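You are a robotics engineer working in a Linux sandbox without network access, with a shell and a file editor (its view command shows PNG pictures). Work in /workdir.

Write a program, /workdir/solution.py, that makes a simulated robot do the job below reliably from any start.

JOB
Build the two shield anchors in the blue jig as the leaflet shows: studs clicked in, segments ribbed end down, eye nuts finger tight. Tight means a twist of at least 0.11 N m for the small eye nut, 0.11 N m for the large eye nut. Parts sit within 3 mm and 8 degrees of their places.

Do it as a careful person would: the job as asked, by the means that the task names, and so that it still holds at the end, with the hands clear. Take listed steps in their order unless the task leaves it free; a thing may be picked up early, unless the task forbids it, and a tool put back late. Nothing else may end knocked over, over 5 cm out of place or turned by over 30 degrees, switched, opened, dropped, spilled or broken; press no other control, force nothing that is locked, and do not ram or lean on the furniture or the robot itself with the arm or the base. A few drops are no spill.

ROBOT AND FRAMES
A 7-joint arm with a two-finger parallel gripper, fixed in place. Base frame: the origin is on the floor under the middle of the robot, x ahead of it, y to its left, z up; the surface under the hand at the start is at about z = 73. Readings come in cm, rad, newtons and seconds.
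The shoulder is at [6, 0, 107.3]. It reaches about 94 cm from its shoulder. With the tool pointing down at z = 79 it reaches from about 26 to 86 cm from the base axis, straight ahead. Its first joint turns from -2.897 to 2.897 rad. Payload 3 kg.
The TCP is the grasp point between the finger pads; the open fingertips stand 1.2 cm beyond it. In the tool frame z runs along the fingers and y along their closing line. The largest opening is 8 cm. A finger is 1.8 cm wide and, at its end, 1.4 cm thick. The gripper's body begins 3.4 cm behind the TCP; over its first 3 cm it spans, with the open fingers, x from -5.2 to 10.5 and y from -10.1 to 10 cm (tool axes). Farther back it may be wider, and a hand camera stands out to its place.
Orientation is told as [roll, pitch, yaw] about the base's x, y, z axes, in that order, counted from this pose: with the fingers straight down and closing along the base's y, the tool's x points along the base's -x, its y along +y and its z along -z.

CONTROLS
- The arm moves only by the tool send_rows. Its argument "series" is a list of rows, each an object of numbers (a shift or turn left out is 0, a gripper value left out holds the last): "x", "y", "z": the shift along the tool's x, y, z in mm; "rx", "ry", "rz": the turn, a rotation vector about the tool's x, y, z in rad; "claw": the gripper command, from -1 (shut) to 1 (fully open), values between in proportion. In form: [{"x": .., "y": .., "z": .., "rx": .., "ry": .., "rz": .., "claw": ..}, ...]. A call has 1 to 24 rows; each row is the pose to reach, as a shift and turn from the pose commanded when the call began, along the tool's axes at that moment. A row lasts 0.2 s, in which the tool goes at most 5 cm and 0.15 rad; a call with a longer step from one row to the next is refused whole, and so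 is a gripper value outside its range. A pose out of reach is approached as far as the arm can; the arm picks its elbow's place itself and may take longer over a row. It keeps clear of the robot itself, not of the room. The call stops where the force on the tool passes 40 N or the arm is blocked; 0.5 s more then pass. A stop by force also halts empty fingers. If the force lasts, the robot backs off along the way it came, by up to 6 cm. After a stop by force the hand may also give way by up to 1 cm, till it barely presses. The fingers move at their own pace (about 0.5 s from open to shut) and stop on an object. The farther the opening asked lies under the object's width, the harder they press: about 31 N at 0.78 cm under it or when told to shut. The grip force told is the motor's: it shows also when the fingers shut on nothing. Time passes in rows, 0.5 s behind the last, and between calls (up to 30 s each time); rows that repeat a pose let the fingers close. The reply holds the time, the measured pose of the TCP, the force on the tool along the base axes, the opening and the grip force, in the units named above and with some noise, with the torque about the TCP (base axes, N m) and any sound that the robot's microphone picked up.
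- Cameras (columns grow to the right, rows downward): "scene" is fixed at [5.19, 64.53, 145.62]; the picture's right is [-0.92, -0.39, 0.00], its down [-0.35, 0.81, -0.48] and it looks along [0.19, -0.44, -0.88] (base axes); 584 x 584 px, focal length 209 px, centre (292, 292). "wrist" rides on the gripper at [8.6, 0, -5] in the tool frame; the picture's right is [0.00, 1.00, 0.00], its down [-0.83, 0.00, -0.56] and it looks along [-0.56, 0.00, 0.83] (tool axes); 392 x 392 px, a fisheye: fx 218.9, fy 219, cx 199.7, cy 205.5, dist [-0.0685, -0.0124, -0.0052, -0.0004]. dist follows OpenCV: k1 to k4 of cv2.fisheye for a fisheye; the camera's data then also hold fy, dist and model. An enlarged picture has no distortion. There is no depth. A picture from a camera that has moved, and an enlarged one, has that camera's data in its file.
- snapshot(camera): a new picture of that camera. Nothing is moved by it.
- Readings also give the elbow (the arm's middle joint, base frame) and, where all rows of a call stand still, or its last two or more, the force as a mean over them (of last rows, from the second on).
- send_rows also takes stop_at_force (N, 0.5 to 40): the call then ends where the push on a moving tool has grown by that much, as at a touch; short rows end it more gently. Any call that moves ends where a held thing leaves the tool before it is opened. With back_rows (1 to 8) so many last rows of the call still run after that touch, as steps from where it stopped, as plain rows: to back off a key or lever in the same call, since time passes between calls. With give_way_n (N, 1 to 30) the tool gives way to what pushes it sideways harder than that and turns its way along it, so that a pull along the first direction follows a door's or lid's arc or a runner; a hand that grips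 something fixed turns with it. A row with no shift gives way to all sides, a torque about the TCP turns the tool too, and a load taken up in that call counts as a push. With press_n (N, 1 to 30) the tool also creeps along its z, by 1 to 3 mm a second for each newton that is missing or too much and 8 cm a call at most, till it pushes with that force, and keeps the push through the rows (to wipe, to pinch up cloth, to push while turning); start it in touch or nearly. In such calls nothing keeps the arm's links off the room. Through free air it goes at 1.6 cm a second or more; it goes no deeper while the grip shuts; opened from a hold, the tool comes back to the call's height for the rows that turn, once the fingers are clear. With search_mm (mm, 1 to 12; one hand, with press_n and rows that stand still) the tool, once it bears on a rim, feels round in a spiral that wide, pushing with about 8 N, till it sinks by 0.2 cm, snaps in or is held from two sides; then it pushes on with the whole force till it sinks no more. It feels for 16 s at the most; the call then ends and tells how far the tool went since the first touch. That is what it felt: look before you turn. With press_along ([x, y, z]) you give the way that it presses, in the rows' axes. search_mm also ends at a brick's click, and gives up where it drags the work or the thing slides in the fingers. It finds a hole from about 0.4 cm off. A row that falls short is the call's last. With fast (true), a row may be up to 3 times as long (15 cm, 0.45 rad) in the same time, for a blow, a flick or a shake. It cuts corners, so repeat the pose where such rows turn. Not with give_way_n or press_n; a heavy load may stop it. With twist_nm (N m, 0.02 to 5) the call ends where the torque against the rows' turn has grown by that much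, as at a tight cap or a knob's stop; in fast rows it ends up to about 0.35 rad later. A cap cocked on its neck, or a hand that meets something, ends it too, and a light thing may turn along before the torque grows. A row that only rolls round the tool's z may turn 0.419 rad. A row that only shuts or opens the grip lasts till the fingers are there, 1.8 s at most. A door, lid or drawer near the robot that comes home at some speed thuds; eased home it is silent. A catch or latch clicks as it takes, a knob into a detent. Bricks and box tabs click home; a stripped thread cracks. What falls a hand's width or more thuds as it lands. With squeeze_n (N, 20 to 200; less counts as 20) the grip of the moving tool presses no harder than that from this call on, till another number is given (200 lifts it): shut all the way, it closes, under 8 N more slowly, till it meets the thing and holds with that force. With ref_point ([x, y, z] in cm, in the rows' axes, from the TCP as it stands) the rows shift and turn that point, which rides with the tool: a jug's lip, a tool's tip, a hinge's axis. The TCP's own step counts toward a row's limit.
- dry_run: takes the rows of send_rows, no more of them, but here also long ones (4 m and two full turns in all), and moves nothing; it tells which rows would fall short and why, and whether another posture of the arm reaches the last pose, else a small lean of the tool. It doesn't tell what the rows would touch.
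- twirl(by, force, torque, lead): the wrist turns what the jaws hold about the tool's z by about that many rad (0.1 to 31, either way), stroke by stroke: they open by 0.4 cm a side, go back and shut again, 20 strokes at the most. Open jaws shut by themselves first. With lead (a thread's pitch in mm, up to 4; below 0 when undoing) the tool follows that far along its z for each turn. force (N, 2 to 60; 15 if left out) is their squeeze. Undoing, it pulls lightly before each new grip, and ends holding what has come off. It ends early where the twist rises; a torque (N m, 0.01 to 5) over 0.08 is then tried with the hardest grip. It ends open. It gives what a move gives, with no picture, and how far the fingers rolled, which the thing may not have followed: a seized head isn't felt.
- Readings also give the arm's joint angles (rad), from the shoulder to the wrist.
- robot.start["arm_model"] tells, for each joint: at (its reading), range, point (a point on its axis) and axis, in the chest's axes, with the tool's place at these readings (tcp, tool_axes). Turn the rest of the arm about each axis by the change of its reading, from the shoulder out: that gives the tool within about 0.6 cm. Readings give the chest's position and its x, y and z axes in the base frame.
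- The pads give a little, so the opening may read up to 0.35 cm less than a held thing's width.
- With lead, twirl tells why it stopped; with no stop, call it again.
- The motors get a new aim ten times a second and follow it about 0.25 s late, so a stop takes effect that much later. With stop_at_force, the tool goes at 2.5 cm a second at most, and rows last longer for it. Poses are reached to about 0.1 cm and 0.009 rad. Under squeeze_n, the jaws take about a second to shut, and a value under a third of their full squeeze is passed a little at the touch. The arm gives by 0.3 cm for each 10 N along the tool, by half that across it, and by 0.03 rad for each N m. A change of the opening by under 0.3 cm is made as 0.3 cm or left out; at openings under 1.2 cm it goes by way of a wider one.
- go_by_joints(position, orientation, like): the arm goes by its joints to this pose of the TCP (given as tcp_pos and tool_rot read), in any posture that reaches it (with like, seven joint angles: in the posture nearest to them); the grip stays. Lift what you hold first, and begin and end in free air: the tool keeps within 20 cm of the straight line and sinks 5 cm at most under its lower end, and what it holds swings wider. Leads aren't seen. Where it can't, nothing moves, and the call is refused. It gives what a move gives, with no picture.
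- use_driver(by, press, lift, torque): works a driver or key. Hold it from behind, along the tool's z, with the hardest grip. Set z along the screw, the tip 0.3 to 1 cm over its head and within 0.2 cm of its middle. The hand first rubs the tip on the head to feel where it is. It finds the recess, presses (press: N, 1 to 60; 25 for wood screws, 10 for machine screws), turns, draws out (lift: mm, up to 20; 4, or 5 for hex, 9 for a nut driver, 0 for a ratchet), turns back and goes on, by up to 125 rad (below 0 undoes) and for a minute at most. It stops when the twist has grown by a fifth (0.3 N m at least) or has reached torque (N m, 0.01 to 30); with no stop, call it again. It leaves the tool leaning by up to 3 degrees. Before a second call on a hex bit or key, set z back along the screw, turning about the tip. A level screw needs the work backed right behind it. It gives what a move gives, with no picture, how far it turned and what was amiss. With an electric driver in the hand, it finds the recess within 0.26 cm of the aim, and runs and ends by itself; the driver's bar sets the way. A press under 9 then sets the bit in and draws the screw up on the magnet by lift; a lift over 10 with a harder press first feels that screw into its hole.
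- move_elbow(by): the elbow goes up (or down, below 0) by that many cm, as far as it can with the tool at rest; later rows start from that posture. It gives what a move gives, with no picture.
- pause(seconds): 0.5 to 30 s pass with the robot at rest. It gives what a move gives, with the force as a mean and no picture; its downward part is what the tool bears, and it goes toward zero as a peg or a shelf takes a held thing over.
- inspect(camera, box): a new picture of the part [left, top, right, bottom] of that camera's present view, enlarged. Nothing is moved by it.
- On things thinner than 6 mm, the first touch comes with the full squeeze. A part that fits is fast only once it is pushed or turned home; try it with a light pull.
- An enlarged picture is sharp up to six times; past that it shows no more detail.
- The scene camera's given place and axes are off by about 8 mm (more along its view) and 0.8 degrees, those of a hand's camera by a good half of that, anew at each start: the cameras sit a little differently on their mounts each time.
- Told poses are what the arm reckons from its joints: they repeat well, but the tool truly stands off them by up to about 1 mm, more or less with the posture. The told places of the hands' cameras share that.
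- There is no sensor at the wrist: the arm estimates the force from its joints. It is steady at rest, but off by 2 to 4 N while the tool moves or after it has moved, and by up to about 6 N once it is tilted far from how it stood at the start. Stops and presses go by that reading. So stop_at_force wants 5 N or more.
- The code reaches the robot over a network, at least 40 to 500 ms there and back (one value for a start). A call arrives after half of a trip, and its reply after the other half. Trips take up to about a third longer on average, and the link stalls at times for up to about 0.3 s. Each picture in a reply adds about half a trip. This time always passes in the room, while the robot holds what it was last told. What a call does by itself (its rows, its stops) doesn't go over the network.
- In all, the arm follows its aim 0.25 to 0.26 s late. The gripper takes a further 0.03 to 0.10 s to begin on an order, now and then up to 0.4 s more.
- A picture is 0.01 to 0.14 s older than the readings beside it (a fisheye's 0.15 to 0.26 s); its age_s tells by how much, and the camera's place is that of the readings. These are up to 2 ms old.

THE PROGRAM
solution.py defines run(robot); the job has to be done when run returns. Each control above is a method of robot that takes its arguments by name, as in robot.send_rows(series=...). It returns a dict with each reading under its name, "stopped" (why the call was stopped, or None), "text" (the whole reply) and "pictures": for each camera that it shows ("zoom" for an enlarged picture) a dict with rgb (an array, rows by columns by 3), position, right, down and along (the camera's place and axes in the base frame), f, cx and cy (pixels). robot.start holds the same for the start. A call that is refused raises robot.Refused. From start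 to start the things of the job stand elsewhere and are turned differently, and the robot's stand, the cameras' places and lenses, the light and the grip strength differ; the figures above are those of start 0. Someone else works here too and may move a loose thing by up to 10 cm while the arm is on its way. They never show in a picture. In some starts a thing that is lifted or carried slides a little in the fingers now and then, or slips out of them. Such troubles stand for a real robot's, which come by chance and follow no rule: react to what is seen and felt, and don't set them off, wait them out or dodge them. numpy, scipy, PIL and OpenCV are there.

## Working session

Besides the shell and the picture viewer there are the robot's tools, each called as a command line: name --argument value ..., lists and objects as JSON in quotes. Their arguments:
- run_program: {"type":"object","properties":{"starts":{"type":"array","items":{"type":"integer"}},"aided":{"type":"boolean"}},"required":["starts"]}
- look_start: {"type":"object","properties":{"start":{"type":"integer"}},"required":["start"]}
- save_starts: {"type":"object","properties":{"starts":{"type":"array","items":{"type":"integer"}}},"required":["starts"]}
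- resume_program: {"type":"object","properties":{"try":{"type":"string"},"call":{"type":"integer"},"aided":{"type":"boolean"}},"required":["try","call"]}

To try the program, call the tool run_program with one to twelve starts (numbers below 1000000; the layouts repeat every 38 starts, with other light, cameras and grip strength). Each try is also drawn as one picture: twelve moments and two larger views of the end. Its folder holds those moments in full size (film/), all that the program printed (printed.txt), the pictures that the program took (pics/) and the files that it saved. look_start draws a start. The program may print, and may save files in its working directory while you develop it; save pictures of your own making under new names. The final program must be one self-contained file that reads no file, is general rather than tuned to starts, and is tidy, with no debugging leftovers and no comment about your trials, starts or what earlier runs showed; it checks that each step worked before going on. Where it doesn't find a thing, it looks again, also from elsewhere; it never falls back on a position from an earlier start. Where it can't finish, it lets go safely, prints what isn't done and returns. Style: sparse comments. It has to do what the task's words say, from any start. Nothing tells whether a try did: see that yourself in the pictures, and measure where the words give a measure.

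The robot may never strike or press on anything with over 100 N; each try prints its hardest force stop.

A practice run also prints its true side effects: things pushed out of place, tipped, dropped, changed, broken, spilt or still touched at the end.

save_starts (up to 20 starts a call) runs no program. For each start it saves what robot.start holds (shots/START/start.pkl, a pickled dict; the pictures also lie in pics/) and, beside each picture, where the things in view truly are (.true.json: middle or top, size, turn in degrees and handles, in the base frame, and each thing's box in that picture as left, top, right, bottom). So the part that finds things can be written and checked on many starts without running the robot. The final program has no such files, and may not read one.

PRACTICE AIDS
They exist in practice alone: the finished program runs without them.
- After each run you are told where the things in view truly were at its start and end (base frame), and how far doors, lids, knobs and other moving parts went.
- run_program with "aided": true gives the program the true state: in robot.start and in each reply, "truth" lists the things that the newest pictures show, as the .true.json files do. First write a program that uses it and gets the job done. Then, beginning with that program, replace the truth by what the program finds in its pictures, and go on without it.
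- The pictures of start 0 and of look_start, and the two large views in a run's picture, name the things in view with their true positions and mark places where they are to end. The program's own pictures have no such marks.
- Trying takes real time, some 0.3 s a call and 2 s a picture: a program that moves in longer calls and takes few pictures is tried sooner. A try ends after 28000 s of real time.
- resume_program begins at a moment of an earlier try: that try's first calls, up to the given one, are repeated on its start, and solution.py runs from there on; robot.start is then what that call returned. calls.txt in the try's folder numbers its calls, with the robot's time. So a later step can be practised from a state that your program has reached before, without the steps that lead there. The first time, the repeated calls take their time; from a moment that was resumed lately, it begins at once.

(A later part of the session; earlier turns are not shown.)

View /workdir/tmp/a.png

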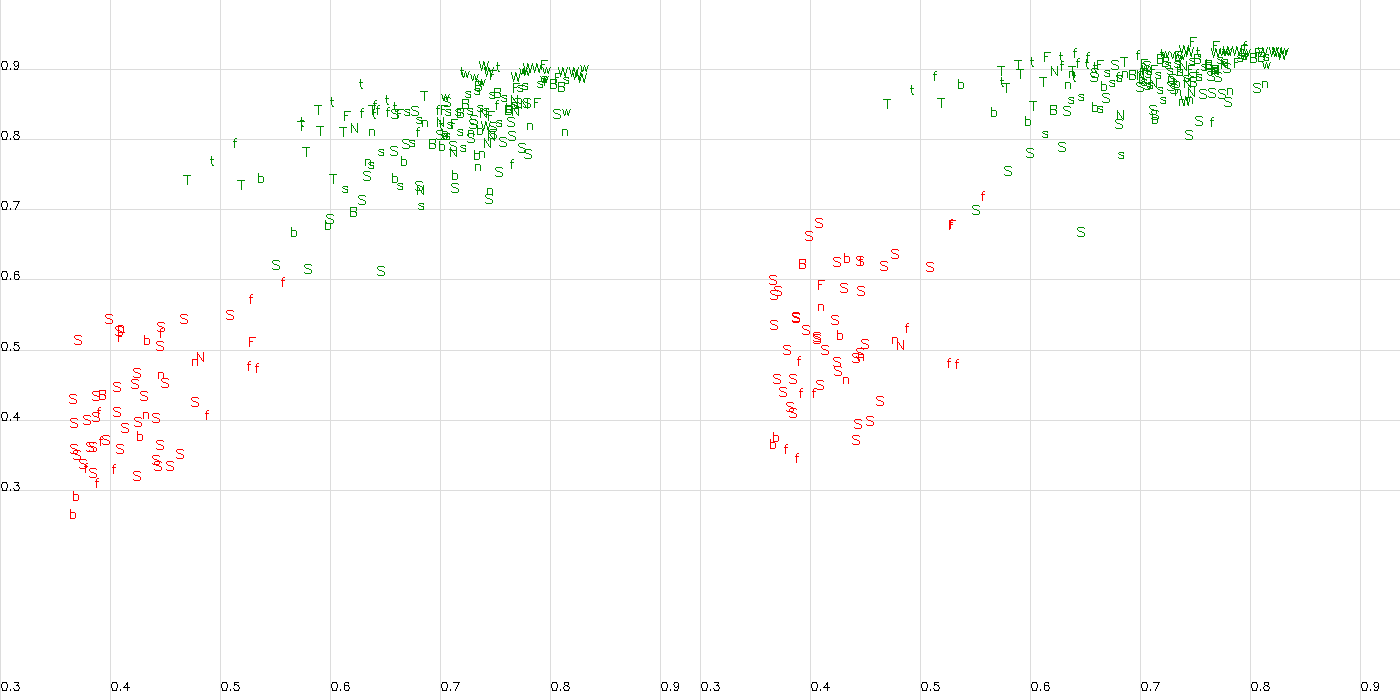

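```bash
cd /workdir && ls && wc -l src/*.py && cat mk.sh
```

```text
__pycache__
build.sh
ds.py
ed.py
last.sh
lib.py
m1.py
m2.py
m3.py
m4.py
m5.py
meas.py
mk.sh
mont.py
off.py
pics
runs
s2.py
shots
show.py
solution.py
src
start0
sumlog.py
survey.py
t1.py
t10.py
t11.py
t12.py
t2.py
t3.py
t4.py
t5.py
t6.py
t7.py
t8.py
t9.py
tmp
   281 src/a_geom.py
   130 src/b_models.py
    80 src/c_kin.py
   277 src/d_vision.py
    81 src/e_arm.py
   219 src/f_find.py
   200 src/g_plan.py
    91 src/h_bench.py
   154 src/i_scout.py
   391 src/j_job.py
    76 src/x1.py
    81 src/x2.py
    46 src/xdev.py
    49 src/xlib.py
    74 src/y.py
    10 src/zres.py
  2240 total
cat src/[a-w]_*.py src/xdev.py > lib.py; cat lib.py src/y.py > solution.py; python -m py_compile solution.py
```

```bash
cd /workdir && cat src/a_geom.py src/b_models.py src/c_kin.py
```

```text
"""Builds two shield anchors in the blue jig. Lengths are in cm, angles in rad."""
import collections
import contextlib
import functools
import itertools

import cv2
import numpy as np
from scipy import ndimage
from scipy.optimize import least_squares
from scipy.spatial.transform import Rotation

DEG = np.pi / 180
EX, EY, EZ = np.eye(3)


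# ---------------------------------------------------------------- poses

def rot(vector):
    return cv2.Rodrigues(np.asarray(vector, float))[0]


def rotvec(matrix):
    return Rotation.from_matrix(matrix).as_rotvec()


def norm(v):
    return np.linalg.norm(v, axis=-1)


def unit(v):
    return v / np.maximum(norm(v), 1e-9)[..., None]


def heading(angle):
    return np.stack([np.cos(angle), np.sin(angle), np.zeros_like(angle)], -1)


def wrap(angle):
    return (angle + np.pi) % (2 * np.pi) - np.pi


def angle_between(a, b):
    return np.arccos(np.clip(unit(a) @ unit(b), -1, 1))


def turn_onto(a, b):
    axis = np.cross(a, b)
    if norm(axis) < 1e-6:
        axis = np.cross(a, EX if abs(a[0]) < 0.9 else EY)
    return rot(unit(axis) * angle_between(a, b))


class Pose:
    def __init__(self, p=(0, 0, 0), R=None):
        self.p = np.array(p, float)
        self.R = np.eye(3) if R is None else R

    def __matmul__(self, other):
        return Pose(self.p + self.R @ other.p, self.R @ other.R)

    def __call__(self, points):
        return np.asarray(points) @ self.R.T + self.p

    def local(self, points):
        return (np.asarray(points) - self.p) @ self.R

    def inv(self):
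        return Pose(-self.R.T @ self.p, self.R.T)

    def shifted(self, by):
        return Pose(self.p + by, self.R)

    def turned(self, R, about=None):
        about = self.p if about is None else about
        return Pose(about + R @ (self.p - about), R @ self.R)

    def toward(self, other, part):
        return Pose(self.p + part * (other.p - self.p),
                    self.R @ rot(part * rotvec(self.R.T @ other.R)))

    @property
    def z(self):
        return self.R[:, 2]


def near(a, b, shift, turn):
    return norm(a.p - b.p) < shift and norm(rotvec(a.R @ b.R.T)) < turn


def spins(count):
    return [Pose(R=rot(2 * np.pi * k / count * EZ)) for k in range(count)]


# ---------------------------------------------------------------- solids
# Each solid gives its signed distance and its edges (points, tangents) as seen from an eye.

def line_samples(a, b, step):
    a, b = np.asarray(a, float), np.asarray(b, float)
    n = max(1, int(round(norm(b - a) / step)))
    return a + np.outer((np.arange(n) + 0.5) / n, b - a), np.tile(unit(b - a), (n, 1))


def join(pieces):
    return tuple(np.concatenate(column) for column in zip(*pieces))


class Lathe:
    """An anticlockwise (radius, height, crease) profile swept about z by +-half from +x."""
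    CELL = 0.02

    def __init__(self, profile, half=np.pi, at=(0, 0, 0), step=0.25):
        self.profile = np.array(profile, float)
        self.half, self.at, self.step = half, np.array(at, float), step
        corners = self.profile[:, :2]
        self.sides = list(zip(corners, np.roll(corners, -1, 0)))
        pieces = []
        for r, z, crease in self.profile:
            if crease:
                n = int(max(5, 2 * half * r / step * crease))
                a = ((np.arange(n) + 0.5) / n * 2 - 1) * half
                pieces.append((r * heading(a) + z * EZ, heading(a + np.pi / 2)))
        if half < np.pi:
            for a, b in self.sides:
                if norm(b - a) > 0.25:
                    pieces += [self.meridian(a, b, s * half) for s in (-1, 1)]
        self.creases = join(pieces)
        self.low = corners[:, 1].min() - 1
        size = (corners.max(0) - [0, self.low] + 1) / self.CELL
        mask = np.zeros((int(size[1]), int(size[0])), np.uint8)
        cv2.fillPoly(mask, [np.round((corners - [0, self.low]) / self.CELL).astype(np.int32)], 1)
        edt = ndimage.distance_transform_edt
        self.field = ((edt(1 - mask) - np.maximum(edt(mask) - 1, 0)) * self.CELL).astype('f4')

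    def meridian(self, a, b, angle):
        u = heading(angle)
        step = self.step * (1.5 if norm(b - a) > 1.5 else 0.8)
        return line_samples(a[0] * u + a[1] * EZ, b[0] * u + b[1] * EZ, step)

    def edges(self, eye):
        eye = eye - self.at
        pieces = [self.creases]
        rho, phi = np.hypot(*eye[:2]) + 1e-6, np.arctan2(eye[1], eye[0])
        for a, b in self.sides:
            if b[1] - a[1] > 0.25:
                c = (a[0] + (b[0] - a[0]) / (b[1] - a[1]) * (eye[2] - a[1])) / rho
                if abs(c) < 1:
                    angles = wrap(phi + np.arccos(c) * np.array([-1, 1]))
                    pieces += [self.meridian(a, b, x) for x in angles if abs(x) <= self.half]
        points, tangents = join(pieces)
        return points + self.at, tangents

    def distance(self, points):
        x, y, z = (points[..., k] - self.at[k] for k in range(3))
        r = np.sqrt(x * x + y * y)
        rows, cols = self.field.shape
        i = np.clip((z - self.low) / self.CELL + 0.5, 0, rows - 1).astype(int)
        j = np.minimum(r / self.CELL + 0.5, cols - 1).astype(int)
        d = self.field[i, j]
        if self.half < np.pi:
            d = np.maximum(d, np.abs(y) * np.cos(self.half) - x * np.sin(self.half))
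        return d

    def surface(self, step):
        points = []
        for a, b in self.sides:
            for r, z in np.linspace(a, b, int(norm(b - a) / step) + 1, endpoint=False):
                angles = np.linspace(-self.half, self.half, int(2 * self.half * r / step) + 2)
                points.append(r * heading(angles) + z * EZ + self.at)
        return np.concatenate(points)


class Hoop:
    """A torus in the xz plane that reaches +-half from its top."""

    def __init__(self, radius, tube, height, half):
        self.radius, self.tube, self.height, self.half = radius, tube, height, half

    def spine(self, step):
        a = np.linspace(-self.half, self.half, int(2 * self.half * self.radius / step) + 2)
        out = np.stack([np.sin(a), 0 * a, np.cos(a)], -1)
        return self.radius * out + self.height * EZ, out

    def edges(self, eye):
        centres, out = self.spine(0.3)
        along = np.cross(EY, out)
        v = eye - centres
        v -= along * np.sum(v * along, -1, keepdims=True)
        a = np.minimum(self.tube / norm(v), 1)[:, None]
        side = np.sqrt(1 - a * a) * np.cross(along, unit(v))
        normals = np.concatenate([a * unit(v) + side, a * unit(v) - side])
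        points = np.tile(centres, (2, 1)) + self.tube * normals
        return points, unit(np.cross(normals, eye - points))

    def distance(self, points):
        x, y, z = points[..., 0], points[..., 1], points[..., 2] - self.height
        d = np.sqrt((np.sqrt(x * x + z * z) - self.radius) ** 2 + y * y) - self.tube
        return np.maximum(d, np.abs(x) * np.cos(self.half) - z * np.sin(self.half))

    def surface(self, step):
        centres, out = self.spine(step)
        return np.concatenate([centres + self.tube * (np.cos(a) * out + np.sin(a) * EY)
                               for a in np.arange(8) * np.pi / 4])


class Box:
    def __init__(self, low, high, step=0.6):
        self.low, self.high, self.step = np.array(low, float), np.array(high, float), step
        self.corners = np.where(list(np.ndindex(2, 2, 2)), self.high, self.low)

    def creases(self):
        return join([line_samples(self.corners[k], self.corners[k + bit], self.step)
                     for k in range(8) for bit in (1, 2, 4) if not k & bit])

    def edges(self, eye):
        return self.creases

    def distance(self, points):
        d = np.maximum(self.low - points, points - self.high)
        return np.maximum(np.maximum(d[..., 0], d[..., 1]), d[..., 2])

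    def surface(self, step):
        axes = [np.linspace(a, b, int((b - a) / step) + 2) for a, b in zip(self.low, self.high)]
        faces = [np.meshgrid(*axes[:k], axes[k][[0, -1]], *axes[k + 1:]) for k in range(3)]
        return np.concatenate([np.stack(pair, -1).reshape(-1, 3) for pair in faces])


class Shape:
    def __init__(self, kind, solids, **dims):
        self.kind, self.solids = kind, solids
        self.__dict__.update(dims)
        self.points = np.concatenate([s.surface(0.25) for s in solids])
        self.middle = (self.points.min(0) + self.points.max(0)) / 2
        self.reach = norm(self.points - self.middle).max()

    def distance(self, points):
        return np.minimum.reduce([s.distance(points) for s in self.solids])

    def hides(self, points, eye, margin=-0.012):
        """Which points are hidden from the eye by this shape (all in its own frame)."""
        rays = unit(eye - points)
        nearest = np.sum((self.middle - points) * rays, -1)
        chord = (self.reach + 0.5) ** 2 - norm(self.middle - points) ** 2 + nearest ** 2
        half = np.sqrt(np.maximum(chord, 0))
        first = np.maximum(nearest - half, 0.05)
        last = np.minimum(nearest + half, norm(eye - points))
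        hit = np.flatnonzero(last > first)
        steps = np.linspace(0, 1, 40) ** np.where(first[hit] > 0.05, 1, 2)[:, None]
        t = first[hit, None] + steps * (last - first)[hit, None]
        hidden = np.zeros(len(points), bool)
        if len(hit):
            hidden[hit] = self.distance(points[hit, None] + t[..., None] * rays[hit, None]).min(1) < margin
        return hidden

    def edges(self, eye):
        points, tangents = join([s.edges(eye) for s in self.solids])
        seen = ~self.hides(points, eye)
        return points[seen], tangents[seen]


class Body:
    def __init__(self, shape, pose, score=0.0):
        self.shape, self.pose, self.score = shape, pose, score

    @property
    def middle(self):
        return self.pose(self.shape.middle)

    @property
    def points(self):
        return self.pose(self.shape.points)

    def turned(self, vector, about=None):
        return Body(self.shape, self.pose.turned(rot(vector), self.middle if about is None else about))

    def distance(self, points):
        return self.shape.distance(self.pose.local(points))

    def hides(self, points, eye, margin):
        return self.shape.hides(self.pose.local(points), self.pose.local(eye), margin)


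# ---------------------------------------------------------------- the things of the job

TABLE_Z = 73.0
BENCH_X, BENCH_Y = (-44, 58), (-25, 36)
CHEST_CORNER = (BENCH_X[0] - 2.5, 1, 22)
CUP_X = (-6.5, 6.5)
CUP_TOP = 4.9
PLATE_TOP = 1.3
BOARD_TOP = 0.9
RACK_TOP = 2.7
SLOTS_X = (1.5, -3.5, -8.5)
SEGMENT_HALF = 54 * DEG
SIZES = ("small", "large")
ROUND = ("stud", "band", "ferrule", "washer")


def make_parts(size):
    r = (0.8, 1.0)[size]
    tall, long = (10.8, 12.3)[size], (7.4, 8.6)[size]
    inner, outer = r + 0.04, 1.5 * r + 0.22

    def part(kind, finish, solids, **dims):
        return Shape(kind, solids, size=size, finish=finish, name=f"{SIZES[size]} {kind}", **dims)

    def ring(kind, finish, hole, rim, height, bevel):
        profile = [(hole, bevel, 1), (rim, bevel, 1), (rim, height - bevel, 1), (hole, height - bevel, 1)]
        if kind == "ferrule":
            profile[:1] = [(hole, height - 0.3, 1), (rim - 0.14, height - 0.3, 0), (rim - 0.14, bevel, 1)]
        return part(kind, finish, [Lathe(profile)], rim=rim, height=height)

    foot, neck, plain = ((1.17, 1.08, 7.22), (1.44, 1.31, 8.88))[size]
    stud = Lathe([(0, 0, 0), (foot, 0, 1), (neck, 1.58, 1), (r - 0.04, 1.58, 0), (r - 0.04, plain, 1),
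                  (r, plain + 0.12, 0), (r, tall - 0.2, 0), (r - 0.14, tall, 2), (0, tall, 0)])
    ribs = [(outer, z, 0.5) for z in (0.95, 1.57, 2.19)]
    segment = Lathe([(inner + 0.2, 0, 1), (outer, 0, 1), *ribs, (outer, 3.25, 0), (outer + 0.16, 3.45, 0),
                     (outer + 0.16, 3.65, 1), (outer, 3.65, 0), (outer, long - 0.62, 0.6),
                     (outer - 0.22, long, 1.5), (inner, long, 1.5), (inner, 0.8, 0)], SEGMENT_HALF)
    collar = Lathe([(r, 0.04, 1), (2.2 * r, 0.04, 1), (2.2 * r, 1.6 * r - 0.04, 1), (r, 1.6 * r - 0.04, 1)])
    parts = [part("stud", "bronze", [stud], rim=r, height=tall),
             part("segment", "bronze", [segment], rim=outer, height=long, inner=inner),
             ring("band", "black", outer + 0.05, outer + 0.21, 1.0, 0.03),
             ring("ferrule", "steel", r + 0.055, outer + 0.19, 1.2, 0.01),
             ring("washer", "bronze", r + 0.05, outer + 0.58, 0.3, 0.04),
             part("eye nut", "bronze", [collar, Hoop(2.9 * r, 0.8 * r, 3.56 * r, 2.3)], rim=2.2 * r,
                  height=7.26 * r, unit=r, pitch=r / 4)]
    return {p.kind: p for p in parts}


def make_jig():
    solids = [Box((-11, -4, 0), (11, 4, PLATE_TOP)), Box((-13.3, -1.2, 0), (13.3, 1.2, 0.6))]
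    for x, r in zip(CUP_X, (2.3, 2.6)):
        solids.append(Lathe([(r - 0.86, PLATE_TOP, 0), (r, PLATE_TOP, 1), (r, CUP_TOP, 1), (r - 0.7, CUP_TOP, 1),
                             (r - 0.86, CUP_TOP - 0.14, 1)], at=(x, 0, 0), step=0.35))
    bolt = [(0, 0.6, 0), (0.5, 0.6, 0), (0.5, 1.0, 1), (0, 1.0, 0)]
    return Shape("jig", solids + [Lathe(bolt, at=(x, 0, 0)) for x in (-12.3, 12.3)])


def make_board(size):
    block, rack = (2.2, 2.5)[size], (1.3, 1.4)[size]
    ends = (1.9, 2.25)[size]
    return Shape("board", [Box((-11.5, -11, 0), (11.5, 11, BOARD_TOP)),
                           Box((-8.5 - ends, 8 - rack, BOARD_TOP), (1.5 + ends, 8 + rack, RACK_TOP)),
                           Box((7.5 - block, 8 - block, BOARD_TOP), (7.5 + block, 8 + block, RACK_TOP))])


class Drawing(Shape):
    """A shape that is recognised by the given lines alone."""

    def __init__(self, kind, solids, lines, step):
        super().__init__(kind, solids)
        self.lines = join([line_samples(a, b, step) for a, b in lines])

    def edges(self, eye):
        return self.lines


def finger_edges(opening):
    lines = [((0.88, 0.96, -0.45), (0.88, 0.96, 0.85)), ((0.8, 0.84, -0.53), (-0.8, 0.84, -0.53)),
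             ((-0.88, 0.1, -0.53), (-0.88, 0.75, -0.53)), ((0.88, 0.1, 1.01), (0.88, 0.85, 1.01)),
             ((0.88, 0.88, -0.6), (0.88, 1.6, -1.7))] + opening / 2 * EY
    return Drawing("fingers", [Box((-1, -1, -1), (1, 1, 1))], [*lines, *lines * (1, -1, 1)], 0.07)


def make_leaflet():
    """It is drawn lying in its xy plane, with the middle of its lower edge at the origin."""
    lines = [((x, 0.8, 0), (x, 27, 0)) for x in (-21, -20.2, -6.73, 6.73, 20.2, 21)]
    lines += [((-20.2, y, 0), (20.2, y, 0)) for y in (0, 0.8, 9.55, 18.3, 27.05, 30.1)]
    return Drawing("leaflet", [Box((-21, 0, -0.3), (21, 30.1, 0))], lines, 1.5)


def make_chest():
    """The chest of drawers beside the table, from the near corner of its top."""
    lines = [((0, 0, 0), (-25, 0, 0)), ((0, 0, 0), (0, 25, 0))]
    return Drawing("chest", [Box((-30, 0, -20), (0, 42, 0)), Box((-30, 8, 0), (-4, 42, 40))], lines, 1.0)


class Hand(Shape):
    """The fingers at an opening, and the gripper's body, as boxes in the tool frame."""
    BODY = [Box((-2.1, -10.3, -6.5), (2.1, 10.3, -3.4)), Box((-3.0, -10.3, -12.3), (3.0, 10.3, -6.0)),
            Box((-5.3, -1.7, -8.2), (0, 1.7, -4.1)), Box((6.8, -1.8, -8.4), (10.7, 1.8, -4.3)),
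            Box((0, -1, -9.8), (8, 1, -6.5)), Box((-4.5, -8.8, -15.6), (4.5, 4.5, -10.3))]
    FINGER = [((-0.9, 0, -0.6), (0.9, 1.45, 1.2)), ((-1.0, 0.8, -1.4), (1.0, 2.15, -0.55)),
              ((-1.05, 1.3, -3.4), (1.05, 2.65, -1.4))]

    def __init__(self, opening):
        ends = [(np.array(box) + opening / 2 * EY) * (1, side, 1) for box in self.FINGER for side in (1, -1)]
        self.kind, self.solids = "hand", [Box(x.min(0), x.max(0)) for x in ends]
        self.middle, self.reach = np.array([0, 0, -1.0]), opening / 2 + 3.6

    def points(self):
        return np.concatenate([box.surface(0.4 if k < 2 else 0.8) for k, box in enumerate(self.solids)])


PARTS = [make_parts(size) for size in (0, 1)]
BOARDS = [make_board(size) for size in (0, 1)]
JIG = make_jig()
LEAFLET = make_leaflet()
CHEST = make_chest()


def seats(frame, shape):
    """The poses in which a part sits in its place in the jig."""
    top = 3.0 + PARTS[shape.size]["segment"].height
    height = {"stud": 1.4, "segment": 3.0, "band": 6.65, "ferrule": top - 1.0, "washer": top + 0.2,
              "eye nut": top + 0.5}[shape.kind]
    seat = frame @ Pose((CUP_X[shape.size], 0, height), rot(90 * DEG * EZ))
    return [seat @ turn for turn in spins(3 if shape.kind == "segment" else 24)]


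# ---------------------------------------------------------------- arm kinematics

TOOL_DOWN = np.diag([-1.0, 1.0, -1.0])


def tool_axes(yaw, lean=0.0):
    """Fingers down, then leant by lean to point along the heading yaw; the camera trails."""
    return rot(yaw * EZ) @ rot(-lean * EY) @ TOOL_DOWN


class Kinematics:
    STRETCHED = 0.62

    def __init__(self, start):
        model = start["arm_model"]
        chest = Pose(start["chest position"], np.array(start["chest axes"]).T)
        self.at = np.array(model["at"])
        self.points = chest(model["point"])
        self.axes = unit(np.array(model["axis"]) @ chest.R.T)
        self.tool = chest @ Pose(model["tcp"], rot(rotvec(np.array(model["tool_axes"]).T)))
        self.low, self.high = (np.array(model["range"]) + [0.1, -0.1]).T
        self.low[3] = self.STRETCHED
        self.shoulder = self.points[0]
        self.cross = np.array([np.cross(np.eye(3), a) for a in self.axes])

    def bearing(self, point):
        return np.arctan2(point[1] - self.shoulder[1], point[0] - self.shoulder[0])

    def radius(self, point):
        return norm(point[..., :2] - self.shoulder[:2])

    def forward(self, q):
        """Tool points, tool axes, joint points and joint axes for rows of joint angles."""
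        d = (q - self.at)[..., None, None]
        turns = np.eye(3) + np.sin(d) * self.cross + (1 - np.cos(d)) * (self.cross @ self.cross)
        R, p = np.tile(np.eye(3), (len(q), 1, 1)), np.tile(self.shoulder, (len(q), 1))
        points, axes = [], []
        for k, link in enumerate(np.diff([*self.points, self.tool.p], axis=0)):
            points.append(p)
            axes.append(R @ self.axes[k])
            R = R @ turns[:, k]
            p = p + R @ link
        return p, R @ self.tool.R, np.stack(points, 1), np.stack(axes, 1)

    def pose(self, q):
        p, R, _, _ = self.forward(q[None])
        return Pose(p[0], R[0])

    def solve(self, poses, seeds, relax=0.0, rounds=14):
        """Joint angles near the seeds that reach the poses, and which of them do."""
        goal_p, goal_R = np.array([x.p for x in poses]), np.array([x.R for x in poses])
        q = np.array(seeds, float)
        for k in range(rounds + 1):
            p, R, points, axes = self.forward(q)
            error = np.c_[(goal_p - p) / 30, rotvec(goal_R @ R.transpose(0, 2, 1))]
            if k == rounds or (not relax and norm(error).max() < 1e-3):
                return q, norm(error) < 3e-3
            Jt = np.concatenate([np.cross(axes, p[:, None] - points) / 30, axes], -1)
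            J = Jt.transpose(0, 2, 1)
            drift = -q * [0, 0, 1, 0, 0.1, 0, 0] * relax * (k < rounds - 6)
            rest = error[..., None] - J @ drift[..., None]
            step = drift + (Jt @ np.linalg.solve(J @ Jt + 2e-3 * np.eye(6), rest))[..., 0]
            step *= np.minimum(1, 0.6 / (np.abs(step).max(1, keepdims=True) + 1e-9))
            q = np.clip(q + step, self.low, self.high)

    def strain(self, q):
        room = np.minimum(q - self.low, self.high - q)
        return (q ** 2 @ [0, 0, 0.6, 0, 0.06, 0, 0] + 0.02 * (q[..., 6] + 0.8) ** 2
                + 4 * np.sum(np.maximum(0.3 - room, 0) ** 2, -1))

    def postures(self, poses):
        """The easiest elbow-up posture for each pose and its strain (inf if out of reach)."""
        wrists = [(0, 1.0, 0.6), (0, 1.0, -2.2), (1.7, 0.8, -2.0), (-1.7, 0.8, 0.9), (1.7, 0.8, 0.9),
                  (-1.7, 0.8, -2.0)]
        seeds = [(self.bearing(x.p), 0.5, 0, 1.8, *w) for x in poses for w in wrists]
        q, ok = self.solve([x for x in poses for _ in wrists], seeds, 0.4, 22)
        strain = np.where(ok & (np.abs(q[:, 2]) < 0.9), self.strain(q), np.inf).reshape(len(poses), -1)
        return q.reshape(len(poses), -1, 7)[np.arange(len(poses)), strain.argmin(1)], strain.min(1)
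```

```bash
cd /workdir && cat src/d_vision.py src/e_arm.py
```

```text
# ---------------------------------------------------------------- pictures and model fitting

class Picture:
    BINS = 8
    OUTSIDE = 255

    def __init__(self, data, mount=Pose(), fingers=None):
        axes = np.array([data["right"], data["down"], data["along"]]).T
        self.told = Pose(data["position"], rot(rotvec(axes)))
        self.pose = self.told @ mount
        self.f, self.centre = data["f"], np.array([data["cx"], data["cy"]]) - 0.5
        self.fisheye = data["dist"] if data.get("model") == "fisheye" else None
        self.rgb = np.asarray(data["rgb"])
        self.size = np.array(self.rgb.shape[1::-1])
        self.fingers = fingers

    def pixels(self, points, pose=None):
        v = (pose or self.pose).local(points)
        if self.fisheye is None:
            return v[..., :2] / np.maximum(v[..., 2:], 0.1) * self.f + self.centre
        off = np.minimum(np.arctan2(norm(v[..., :2]), v[..., 2]), 1.4)
        off = off * np.polyval([*self.fisheye[::-1], 1], off * off)
        return unit(v[..., :2]) * off[..., None] * self.f + self.centre

    def shows(self, points, border=4):
        pixels = self.pixels(points)
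        return np.all((pixels > border) & (pixels < self.size - 1 - border), -1)

    def scale(self, point):
        return self.f / max(self.pose.local(point)[2], 1)

    @property
    @functools.lru_cache(24)
    def tones(self):
        """Log brightness and two log colour ratios."""
        smooth = cv2.GaussianBlur(self.rgb.astype('f4'), (0, 0), 0.8)
        tones = np.log(smooth + 25) @ np.float32([[0.3, 0.5, 0.2], [2, -2, 0], [0, 1.5, -1.5]]).T
        tones[..., 1:] = cv2.GaussianBlur(tones[..., 1:], (0, 0), 0.9)
        return tones

    @property
    @functools.lru_cache(1)
    def gradient(self):
        gx, gy = (cv2.Sobel(self.tones, -1, *order, scale=1 / 8) for order in ((1, 0), (0, 1)))
        a, b = np.sum(gx * gx - gy * gy, -1), 2 * np.sum(gx * gy, -1)
        return np.sqrt(np.hypot(a, b)), np.arctan2(b, a) / 2

    def grain(self):
        return max(float(np.percentile(self.gradient[0], 35)), 0.0025)

    def gaps(self):
        """For each edge direction, the distance to the nearest such edge in quarter pixels."""
        strength, angle = self.gradient
        strength = np.maximum(strength - 0.5 * cv2.GaussianBlur(strength, (0, 0), 3), 0) / self.grain
        dx, dy = (np.int16(30 * strength * f(angle)) for f in (np.cos, np.sin))
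        edge = cv2.Canny(dx, dy, 45, 110, L2gradient=True) > 0
        gaps = np.full((self.BINS, *edge.shape), self.OUTSIDE, np.uint8)
        for k in range(self.BINS):
            alike = edge & (np.cos(2 * (angle - k * np.pi / self.BINS)) > np.cos(42 * DEG))
            gap = cv2.distanceTransform(np.uint8(~alike), cv2.DIST_L2, 3)
            gaps[k, 2:-2, 2:-2] = 4 * np.minimum(gap, 63)[2:-2, 2:-2]
        return gaps

    def blank(self, bodies):
        """Keeps the edges of these bodies, of which only a board's base counts as ground, out of the votes."""
        mask = np.zeros(self.rgb.shape[:2], np.uint8)
        for body in bodies:
            for solid in body.shape.solids[body.shape.kind == "board":]:
                points = body.pose(solid.surface(max(0.5, body.shape.reach / 10)))
                points = points[self.pose.local(points)[:, 2] > 2]
                if len(points):
                    cv2.fillConvexPoly(mask, cv2.convexHull(np.int32(self.pixels(points))), 1)
        self.gaps[:, cv2.dilate(mask, np.ones((5, 5))) > 0] = self.OUTSIDE

    def clutter(self, points):
        """How strongly edges of differing directions meet at each point; masked where it isn't seen."""
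        pixels, shown = self.pixels(points), self.shows(points, 6)
        scale = self.scale(points[shown].mean(0)) if shown.any() else 1
        strength, angle = self.gradient
        weight = np.clip(strength / self.grain / 3 - 1, 0, 2) * (self.gaps[0] != self.OUTSIDE)
        total, cos, sin = (cv2.GaussianBlur(weight * x, (0, 0), scale) for x in (1, np.cos(2 * angle), np.sin(2 * angle)))
        return np.ma.array(self.sample(total - np.hypot(cos, sin), pixels) * scale / 2,
                           mask=~shown | (self.sample(self.gaps[0], pixels) == self.OUTSIDE))

    def colour(self, body, others=()):
        """The body's brightness against the whole picture, and its warmth."""
        points = body.points[::len(body.shape.points) // 150 + 1]
        points = points[self.shows(points) & self.clear(points, [body, *others])]
        if not len(points):
            return None
        tones = np.median(self.sample(self.tones, self.pixels(points)[None])[0], axis=0)
        return tones[0] - np.median(self.tones[::8, ::8, 0]), tones[1] + tones[2]

    def sample(self, image, pixels):
        return cv2.remap(image, np.float32(pixels), None, cv2.INTER_LINEAR, borderMode=cv2.BORDER_REPLICATE)

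    def normals(self, points, tangents):
        along = unit(self.pixels(points + 0.01 * tangents) - self.pixels(points))
        return along[:, ::-1] * (1, -1)

    def clear(self, points, others):
        seen = np.ones(len(points), bool)
        for other in others:
            seen &= ~other.hides(points, self.pose.p, -0.06)
        if self.fingers:
            seen &= ~self.fingers.hides(points, self.pose.p, 0.04)
        return seen

    def outline(self, body, others=()):
        points, tangents = body.shape.edges(body.pose.local(self.pose.p))
        points, tangents = body.pose(points), tangents @ body.pose.R.T
        seen = self.clear(points, others)
        return points[seen], tangents[seen]

    def match(self, points, tangents, reach):
        """Pixels to the nearest good edge across each tangent, its quality, and pixels per cm of shift."""
        pixels, normals = self.pixels(points), self.normals(points, tangents)
        reach = max(2.0, reach * self.scale(points.mean(0)))
        steps = np.arange(-np.ceil(2 * reach) - 2, np.ceil(2 * reach) + 2.1, 0.5)
        line = pixels[:, None] + normals[:, None] * steps[:, None]
        along = normals[:, None, ::-1] * (1, -1)
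        profile = sum(self.sample(self.tones, line + k * along) for k in (-3, -1.5, 0, 1.5, 3)) / 5
        slope = norm(profile[:, 2:] - profile[:, :-2])
        left, mid, right, steps = slope[:, :-2], slope[:, 1:-1], slope[:, 2:], steps[2:-2]
        quality = ((mid > left) & (mid >= right)) * mid ** 2 / (mid ** 2 + (2.5 * self.grain) ** 2)
        best = np.argmax(quality * mid ** 0.3 * np.exp(-0.5 * (steps / reach) ** 2), 1)
        at = np.arange(len(best)), best
        offsets = steps[best] + np.clip(0.25 * (right - left)[at] / ((2 * mid - left - right)[at] + 1e-9), -1, 1)
        gain = np.stack([np.sum((self.pixels(points + 0.01 * e) - pixels) * normals, 1) for e in np.eye(3)], 1)
        return offsets, quality[at], gain * 100

    def votes(self, points, tangents, shifts, blur):
        """Edge support for the points at each shift, and how many of them lie in the picture."""
        normals = self.normals(points, tangents)
        bins = np.round(np.arctan2(normals[:, 1], normals[:, 0]) * self.BINS / np.pi).astype('i4') % self.BINS
        x, y, z = np.float32(self.pose.local(points)).T[:, None] + np.float32(shifts @ self.pose.R).T[..., None]
        zoom = np.float32(self.f) / np.maximum(z, 1)
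        width, height = map(int, self.size)
        cols = np.clip(x * zoom + np.float32(self.centre[0] + 0.5), 0, width - 1).astype('i4')
        rows = np.clip(y * zoom + np.float32(self.centre[1] + 0.5), 0, height - 1).astype('i4')
        gaps = self.gaps.take((bins * height + rows) * width + cols)
        sigma = 4 * max(1.0, blur * self.scale(points.mean(0)))
        worth = np.exp(-0.5 * (np.arange(256, dtype='f4') / np.float32(sigma)) ** 2)
        worth[self.OUTSIDE] = 0
        return worth.take(gaps).sum(1), np.sum(gaps != self.OUTSIDE, 1)


def grid(reach, step):
    axes = [np.arange(-round(r / step), round(r / step) + 1) * step for r in reach]
    return np.stack(np.meshgrid(*axes, indexing='ij'), -1).reshape(-1, len(reach))


def thin(points, tangents, count):
    keep = np.linspace(0, len(points) - 1, min(count, len(points))).astype(int)
    return points[keep], tangents[keep]


def slide(body, pictures, shifts, blur, others=(), count=90):
    """The body at the shift that the pictures' edges support best."""
    votes, seen = np.zeros(len(shifts)), np.full(len(shifts), 0.15 * count)
    for picture in pictures:
        points, tangents = picture.outline(body, others)
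        near = picture.shows(points, -norm(shifts).max() * picture.scale(body.middle))
        if near.sum() > 8:
            more = picture.votes(*thin(points[near], tangents[near], count), shifts, blur)
            votes, seen = votes + more[0], seen + more[1]
    best = np.argmax(votes / seen)
    return Body(body.shape, body.pose.shifted(shifts[best]), (votes / seen)[best])


def edge_rows(picture, points, tangents, reach):
    """Robustly weighted least-squares terms of the edges in one picture, and their agreement."""
    offsets, quality, gain = picture.match(points, tangents, reach)
    scale = picture.scale(points.mean(0))
    sigma = max(0.7, 0.5 * reach * scale)
    weight = np.sqrt(quality / (1 + (offsets / sigma) ** 2) * min(1, 50 / len(points))) / sigma
    agreement = quality * np.exp(-0.5 * (offsets / max(0.9, 0.02 * scale)) ** 2)
    return gain * weight[:, None], offsets * weight, agreement


def fit(body, pictures, spread, others=(), reach=0.25, axes=np.eye(3)):
    """Fits the pose to the edges. Spread is its prior error: shifts and turns along the given axes."""
    prior, pose = body.pose, body.pose
    frame = np.kron(np.eye(2), axes.T) / np.array(spread)[:, None]
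    slack = np.zeros((len(pictures), 3))
    stiffness = np.repeat([25.0] * (len(pictures) - 1) + [100.0], 3)
    for k, part in enumerate((1, 1, 0.6, 0.6, 0.35, 0.2, 0.1, 0.1)):
        if k % 3 == 0:
            outlines = [picture.outline(Body(body.shape, pose), others) for picture in pictures]
            outlines = [(pose.local(points), tangents @ pose.R) for points, tangents in outlines]
        middle = pose(body.shape.middle)
        rows = [np.c_[frame, np.zeros((6, slack.size))], np.c_[np.zeros((slack.size, 6)), np.diag(stiffness)]]
        goals = [frame @ np.r_[body.middle - middle, rotvec(prior.R @ pose.R.T)], -stiffness * slack.ravel()]
        agreement = [np.zeros(10)]
        for n, (picture, (points, tangents)) in enumerate(zip(pictures, outlines)):
            points, tangents = pose(points) + slack[n], tangents @ pose.R.T
            inside = picture.shows(points)
            if inside.sum() > 8:
                gain, offsets, agree = edge_rows(picture, points[inside], tangents[inside], max(reach * part, 0.03))
                rows.append(np.c_[gain, np.cross(points[inside] - middle, gain), np.kron(np.eye(len(slack))[n], gain)])
                goals.append(offsets)
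                agreement.append(agree)
        A, b = np.concatenate(rows), np.concatenate(goals)
        step = np.linalg.solve(A.T @ A, A.T @ b)
        pose = pose.turned(rot(step[3:6]), middle).shifted(step[:3])
        slack += step[6:].reshape(-1, 3)
    if body.shape.kind in ROUND:
        pose.R = turn_onto(prior.z, pose.z) @ prior.R
    return Body(body.shape, pose, np.concatenate(agreement).mean())


def best_of(bodies):
    return max(bodies, key=lambda body: body.score)


def calibrate(jig, jig_pictures, finger_pictures):
    """The wrist camera's true pose on its told one, and the jig, from views of the jig and the fingers."""
    targets = [(p, jig, 1.6) for p in jig_pictures]
    targets += [(p, Body(finger_edges(opening), p.fingers.pose), 1.2) for p, opening in finger_pictures]
    mount, pose, slack = Pose(), jig.pose, np.zeros((len(targets), 3))
    for picture, _ in finger_pictures:
        picture.fingers = None

    def placed(body):
        return Body(JIG, pose) if body is jig else body

    def adjust(terms):
        nonlocal mount, pose, slack
        spread = np.array([1.0] * 3 + [0.015] * 3 + [5, 5, 0.3, 0.002, 0.002, 0.1])
        stiffness = np.repeat([16.0 if body is jig else 60.0 for _, body, _ in targets], 3)
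        rows = [np.diag(np.r_[1 / spread, stiffness])]
        error = np.r_[mount.p, rotvec(mount.R), pose.p - jig.pose.p, rotvec(pose.R @ jig.pose.R.T)]
        trust = 1 / np.sqrt(1 + np.repeat(norm(slack), 3) ** 2 * (stiffness / 3) ** 2)
        rows[0][12:] *= trust[:, None]
        goals = [-np.r_[error / spread, stiffness * trust * slack.ravel()]]
        for n, ((picture, body, _), (points, gain, offsets)) in enumerate(zip(targets, terms)):
            turned = gain @ picture.pose.R
            of_jig = np.c_[gain, np.cross(points - pose.p, gain)] * (body is jig)
            rows.append(np.c_[-turned, -np.cross(picture.pose.local(points), turned), of_jig,
                              np.kron(np.eye(len(slack))[n], gain)])
            goals.append(offsets)
        A, b = np.concatenate(rows), np.concatenate(goals)
        step = np.linalg.solve(A.T @ A, A.T @ b)
        mount = mount @ Pose(step[:3], rot(step[3:6]))
        pose = pose.turned(rot(step[9:12])).shifted(step[6:9])
        slack = slack + step[12:].reshape(-1, 3)
        for picture, _, _ in targets:
            picture.pose = picture.told @ mount

    for wide in (1, 0.5, 0.2):
        for n, (picture, body, far) in enumerate(targets):
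            step = wide * far / 12
            shifts = grid((wide * far, wide * far, wide * far / 3), step) * (1, 1, 4)
            shifts = shifts @ turn_onto(EZ, body.pose.p - picture.pose.p).T
            slack[n] = slide(placed(body), [picture], shifts, step).pose.p - placed(body).pose.p
        for reach in (0.2, 0.15, 0.1, 0.06, 0.04, 0.03):
            terms, scores = [], []
            for n, (picture, body, _) in enumerate(targets):
                points, tangents = body.shape.edges(placed(body).pose.local(picture.pose.p))
                points, tangents = placed(body).pose(points) + slack[n], tangents @ placed(body).pose.R.T
                inside = picture.shows(points)
                gain, offsets, agreement = edge_rows(picture, points[inside], tangents[inside], reach)
                terms.append((points[inside], gain, offsets))
                scores.append(agreement.mean())
            adjust(terms)
    return mount, Body(JIG, pose, np.median(scores) * (np.median(norm(slack)) < 0.15))


def search(guesses, pictures, shifts, spread, others=(), axes=np.eye(3), keep=3):
    """Slides each guess over the shifts, and fits the most promising ones."""
    step = np.sort(norm(shifts - shifts[0]))[1]
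    found = sorted((slide(guess, pictures, shifts, 0.6 * step, others) for guess in guesses), key=lambda b: -b.score)
    return best_of(fit(body, pictures, spread, others, 1.2 * step, axes) for body in found[:keep])


# ---------------------------------------------------------------- the robot

class Arm:
    def __init__(self, robot):
        self.robot, self.kin = robot, Kinematics(robot.start)
        self.sounds = []
        self.read(robot.start)
        self.aim = self.tool
        self.lens = Picture(robot.start["pictures"]["wrist"])
        self.told_mount, self.looks = self.tool.inv() @ self.lens.told, 1
        self.mount = Pose()

    def read(self, reply):
        self.reply = reply
        self.tool = Pose(reply["tcp_pos"], Rotation.from_euler("xyz", reply["tool_rot"]).as_matrix() @ TOOL_DOWN)
        self.q = np.array(reply["joint angles"])
        self.opening = reply["gripper_width"]
        self.force = np.array(reply["wrist_force"])
        self.sounds += [line for line in reply["text"].splitlines() if line.startswith("heard")]
        return reply

    def heard(self, sound):
        return any(sound in line for line in self.sounds)

    @property
    def camera(self):
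        return self.told_mount @ self.mount

    def rows(self, poses, opening=None, **options):
        """Sends the poses as rows; false if the tool was stopped or fell short."""
        series = []
        for pose in poses:
            step = self.aim.inv() @ pose
            series.append(dict(zip(("x", "y", "z", "rx", "ry", "rz"), map(float, [*10 * step.p, *rotvec(step.R)]))))
            if opening is not None:
                series[-1]["claw"] = float(np.clip(opening / 4 - 1, -1, 1))
        reply = self.read(self.robot.send_rows(series=series, **options))
        done = not reply["stopped"] and "out of reach" not in reply["text"]
        self.aim = poses[-1] if done and "press_n" not in options else self.tool
        return done

    def move(self, goal, speed=15.0, **options):
        while True:
            turn = norm(rotvec(goal.R @ self.aim.R.T))
            count = int(max(norm(goal.p - self.aim.p) / (0.2 * speed), turn / 0.13)) + 1
            done = self.rows([self.aim.toward(goal, (k + 1) / count) for k in range(min(count, 24))], **options)
            if count <= 24 or not done:
                return done

    def trim(self):
        """Takes the present lag behind the commanded pose as lasting, as it does on a way that goes on."""
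        self.aim = self.tool

    def grip(self, opening, **options):
        return self.rows([self.aim], opening, **options)

    def swing(self, goal, q):
        angles = Rotation.from_matrix(goal.R @ TOOL_DOWN).as_euler("xyz")
        reply = self.read(self.robot.go_by_joints(position=goal.p.tolist(), orientation=angles.tolist(),
                                                  like=q.tolist()))
        self.aim = self.tool if reply["stopped"] else goal
        return not reply["stopped"]

    def viewpoint(self, target, distance, R, above=0.0):
        """The tool pose with axes R whose camera sees the target that angle above its middle."""
        return Pose(target - R @ self.camera(distance * rot(above * EX) @ EZ), R)

    def look(self, centre, radius):
        self.lens.pose = self.tool @ self.camera
        across = turn_onto(EZ, centre - self.lens.pose.p)
        pixels = self.lens.pixels(centre + radius * heading(np.arange(8) * np.pi / 4) @ across.T)
        middle = np.clip((pixels.min(0) + pixels.max(0)) / 2, 35, self.lens.size - 35)
        half = np.clip(np.ptp(pixels, axis=0).max() / 2, 33, min(*middle, *self.lens.size - middle))
        reply = self.robot.inspect(camera="wrist", box=[*map(float, middle - half), *map(float, middle + half)])
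        picture = Picture(reply["pictures"]["zoom"], self.mount)
        self.looks += 1
        self.told_mount = self.told_mount.toward(self.tool.inv() @ picture.told, 1 / self.looks)
        picture.fingers = Body(Hand(self.opening), picture.told @ self.told_mount.inv())
        return picture
```

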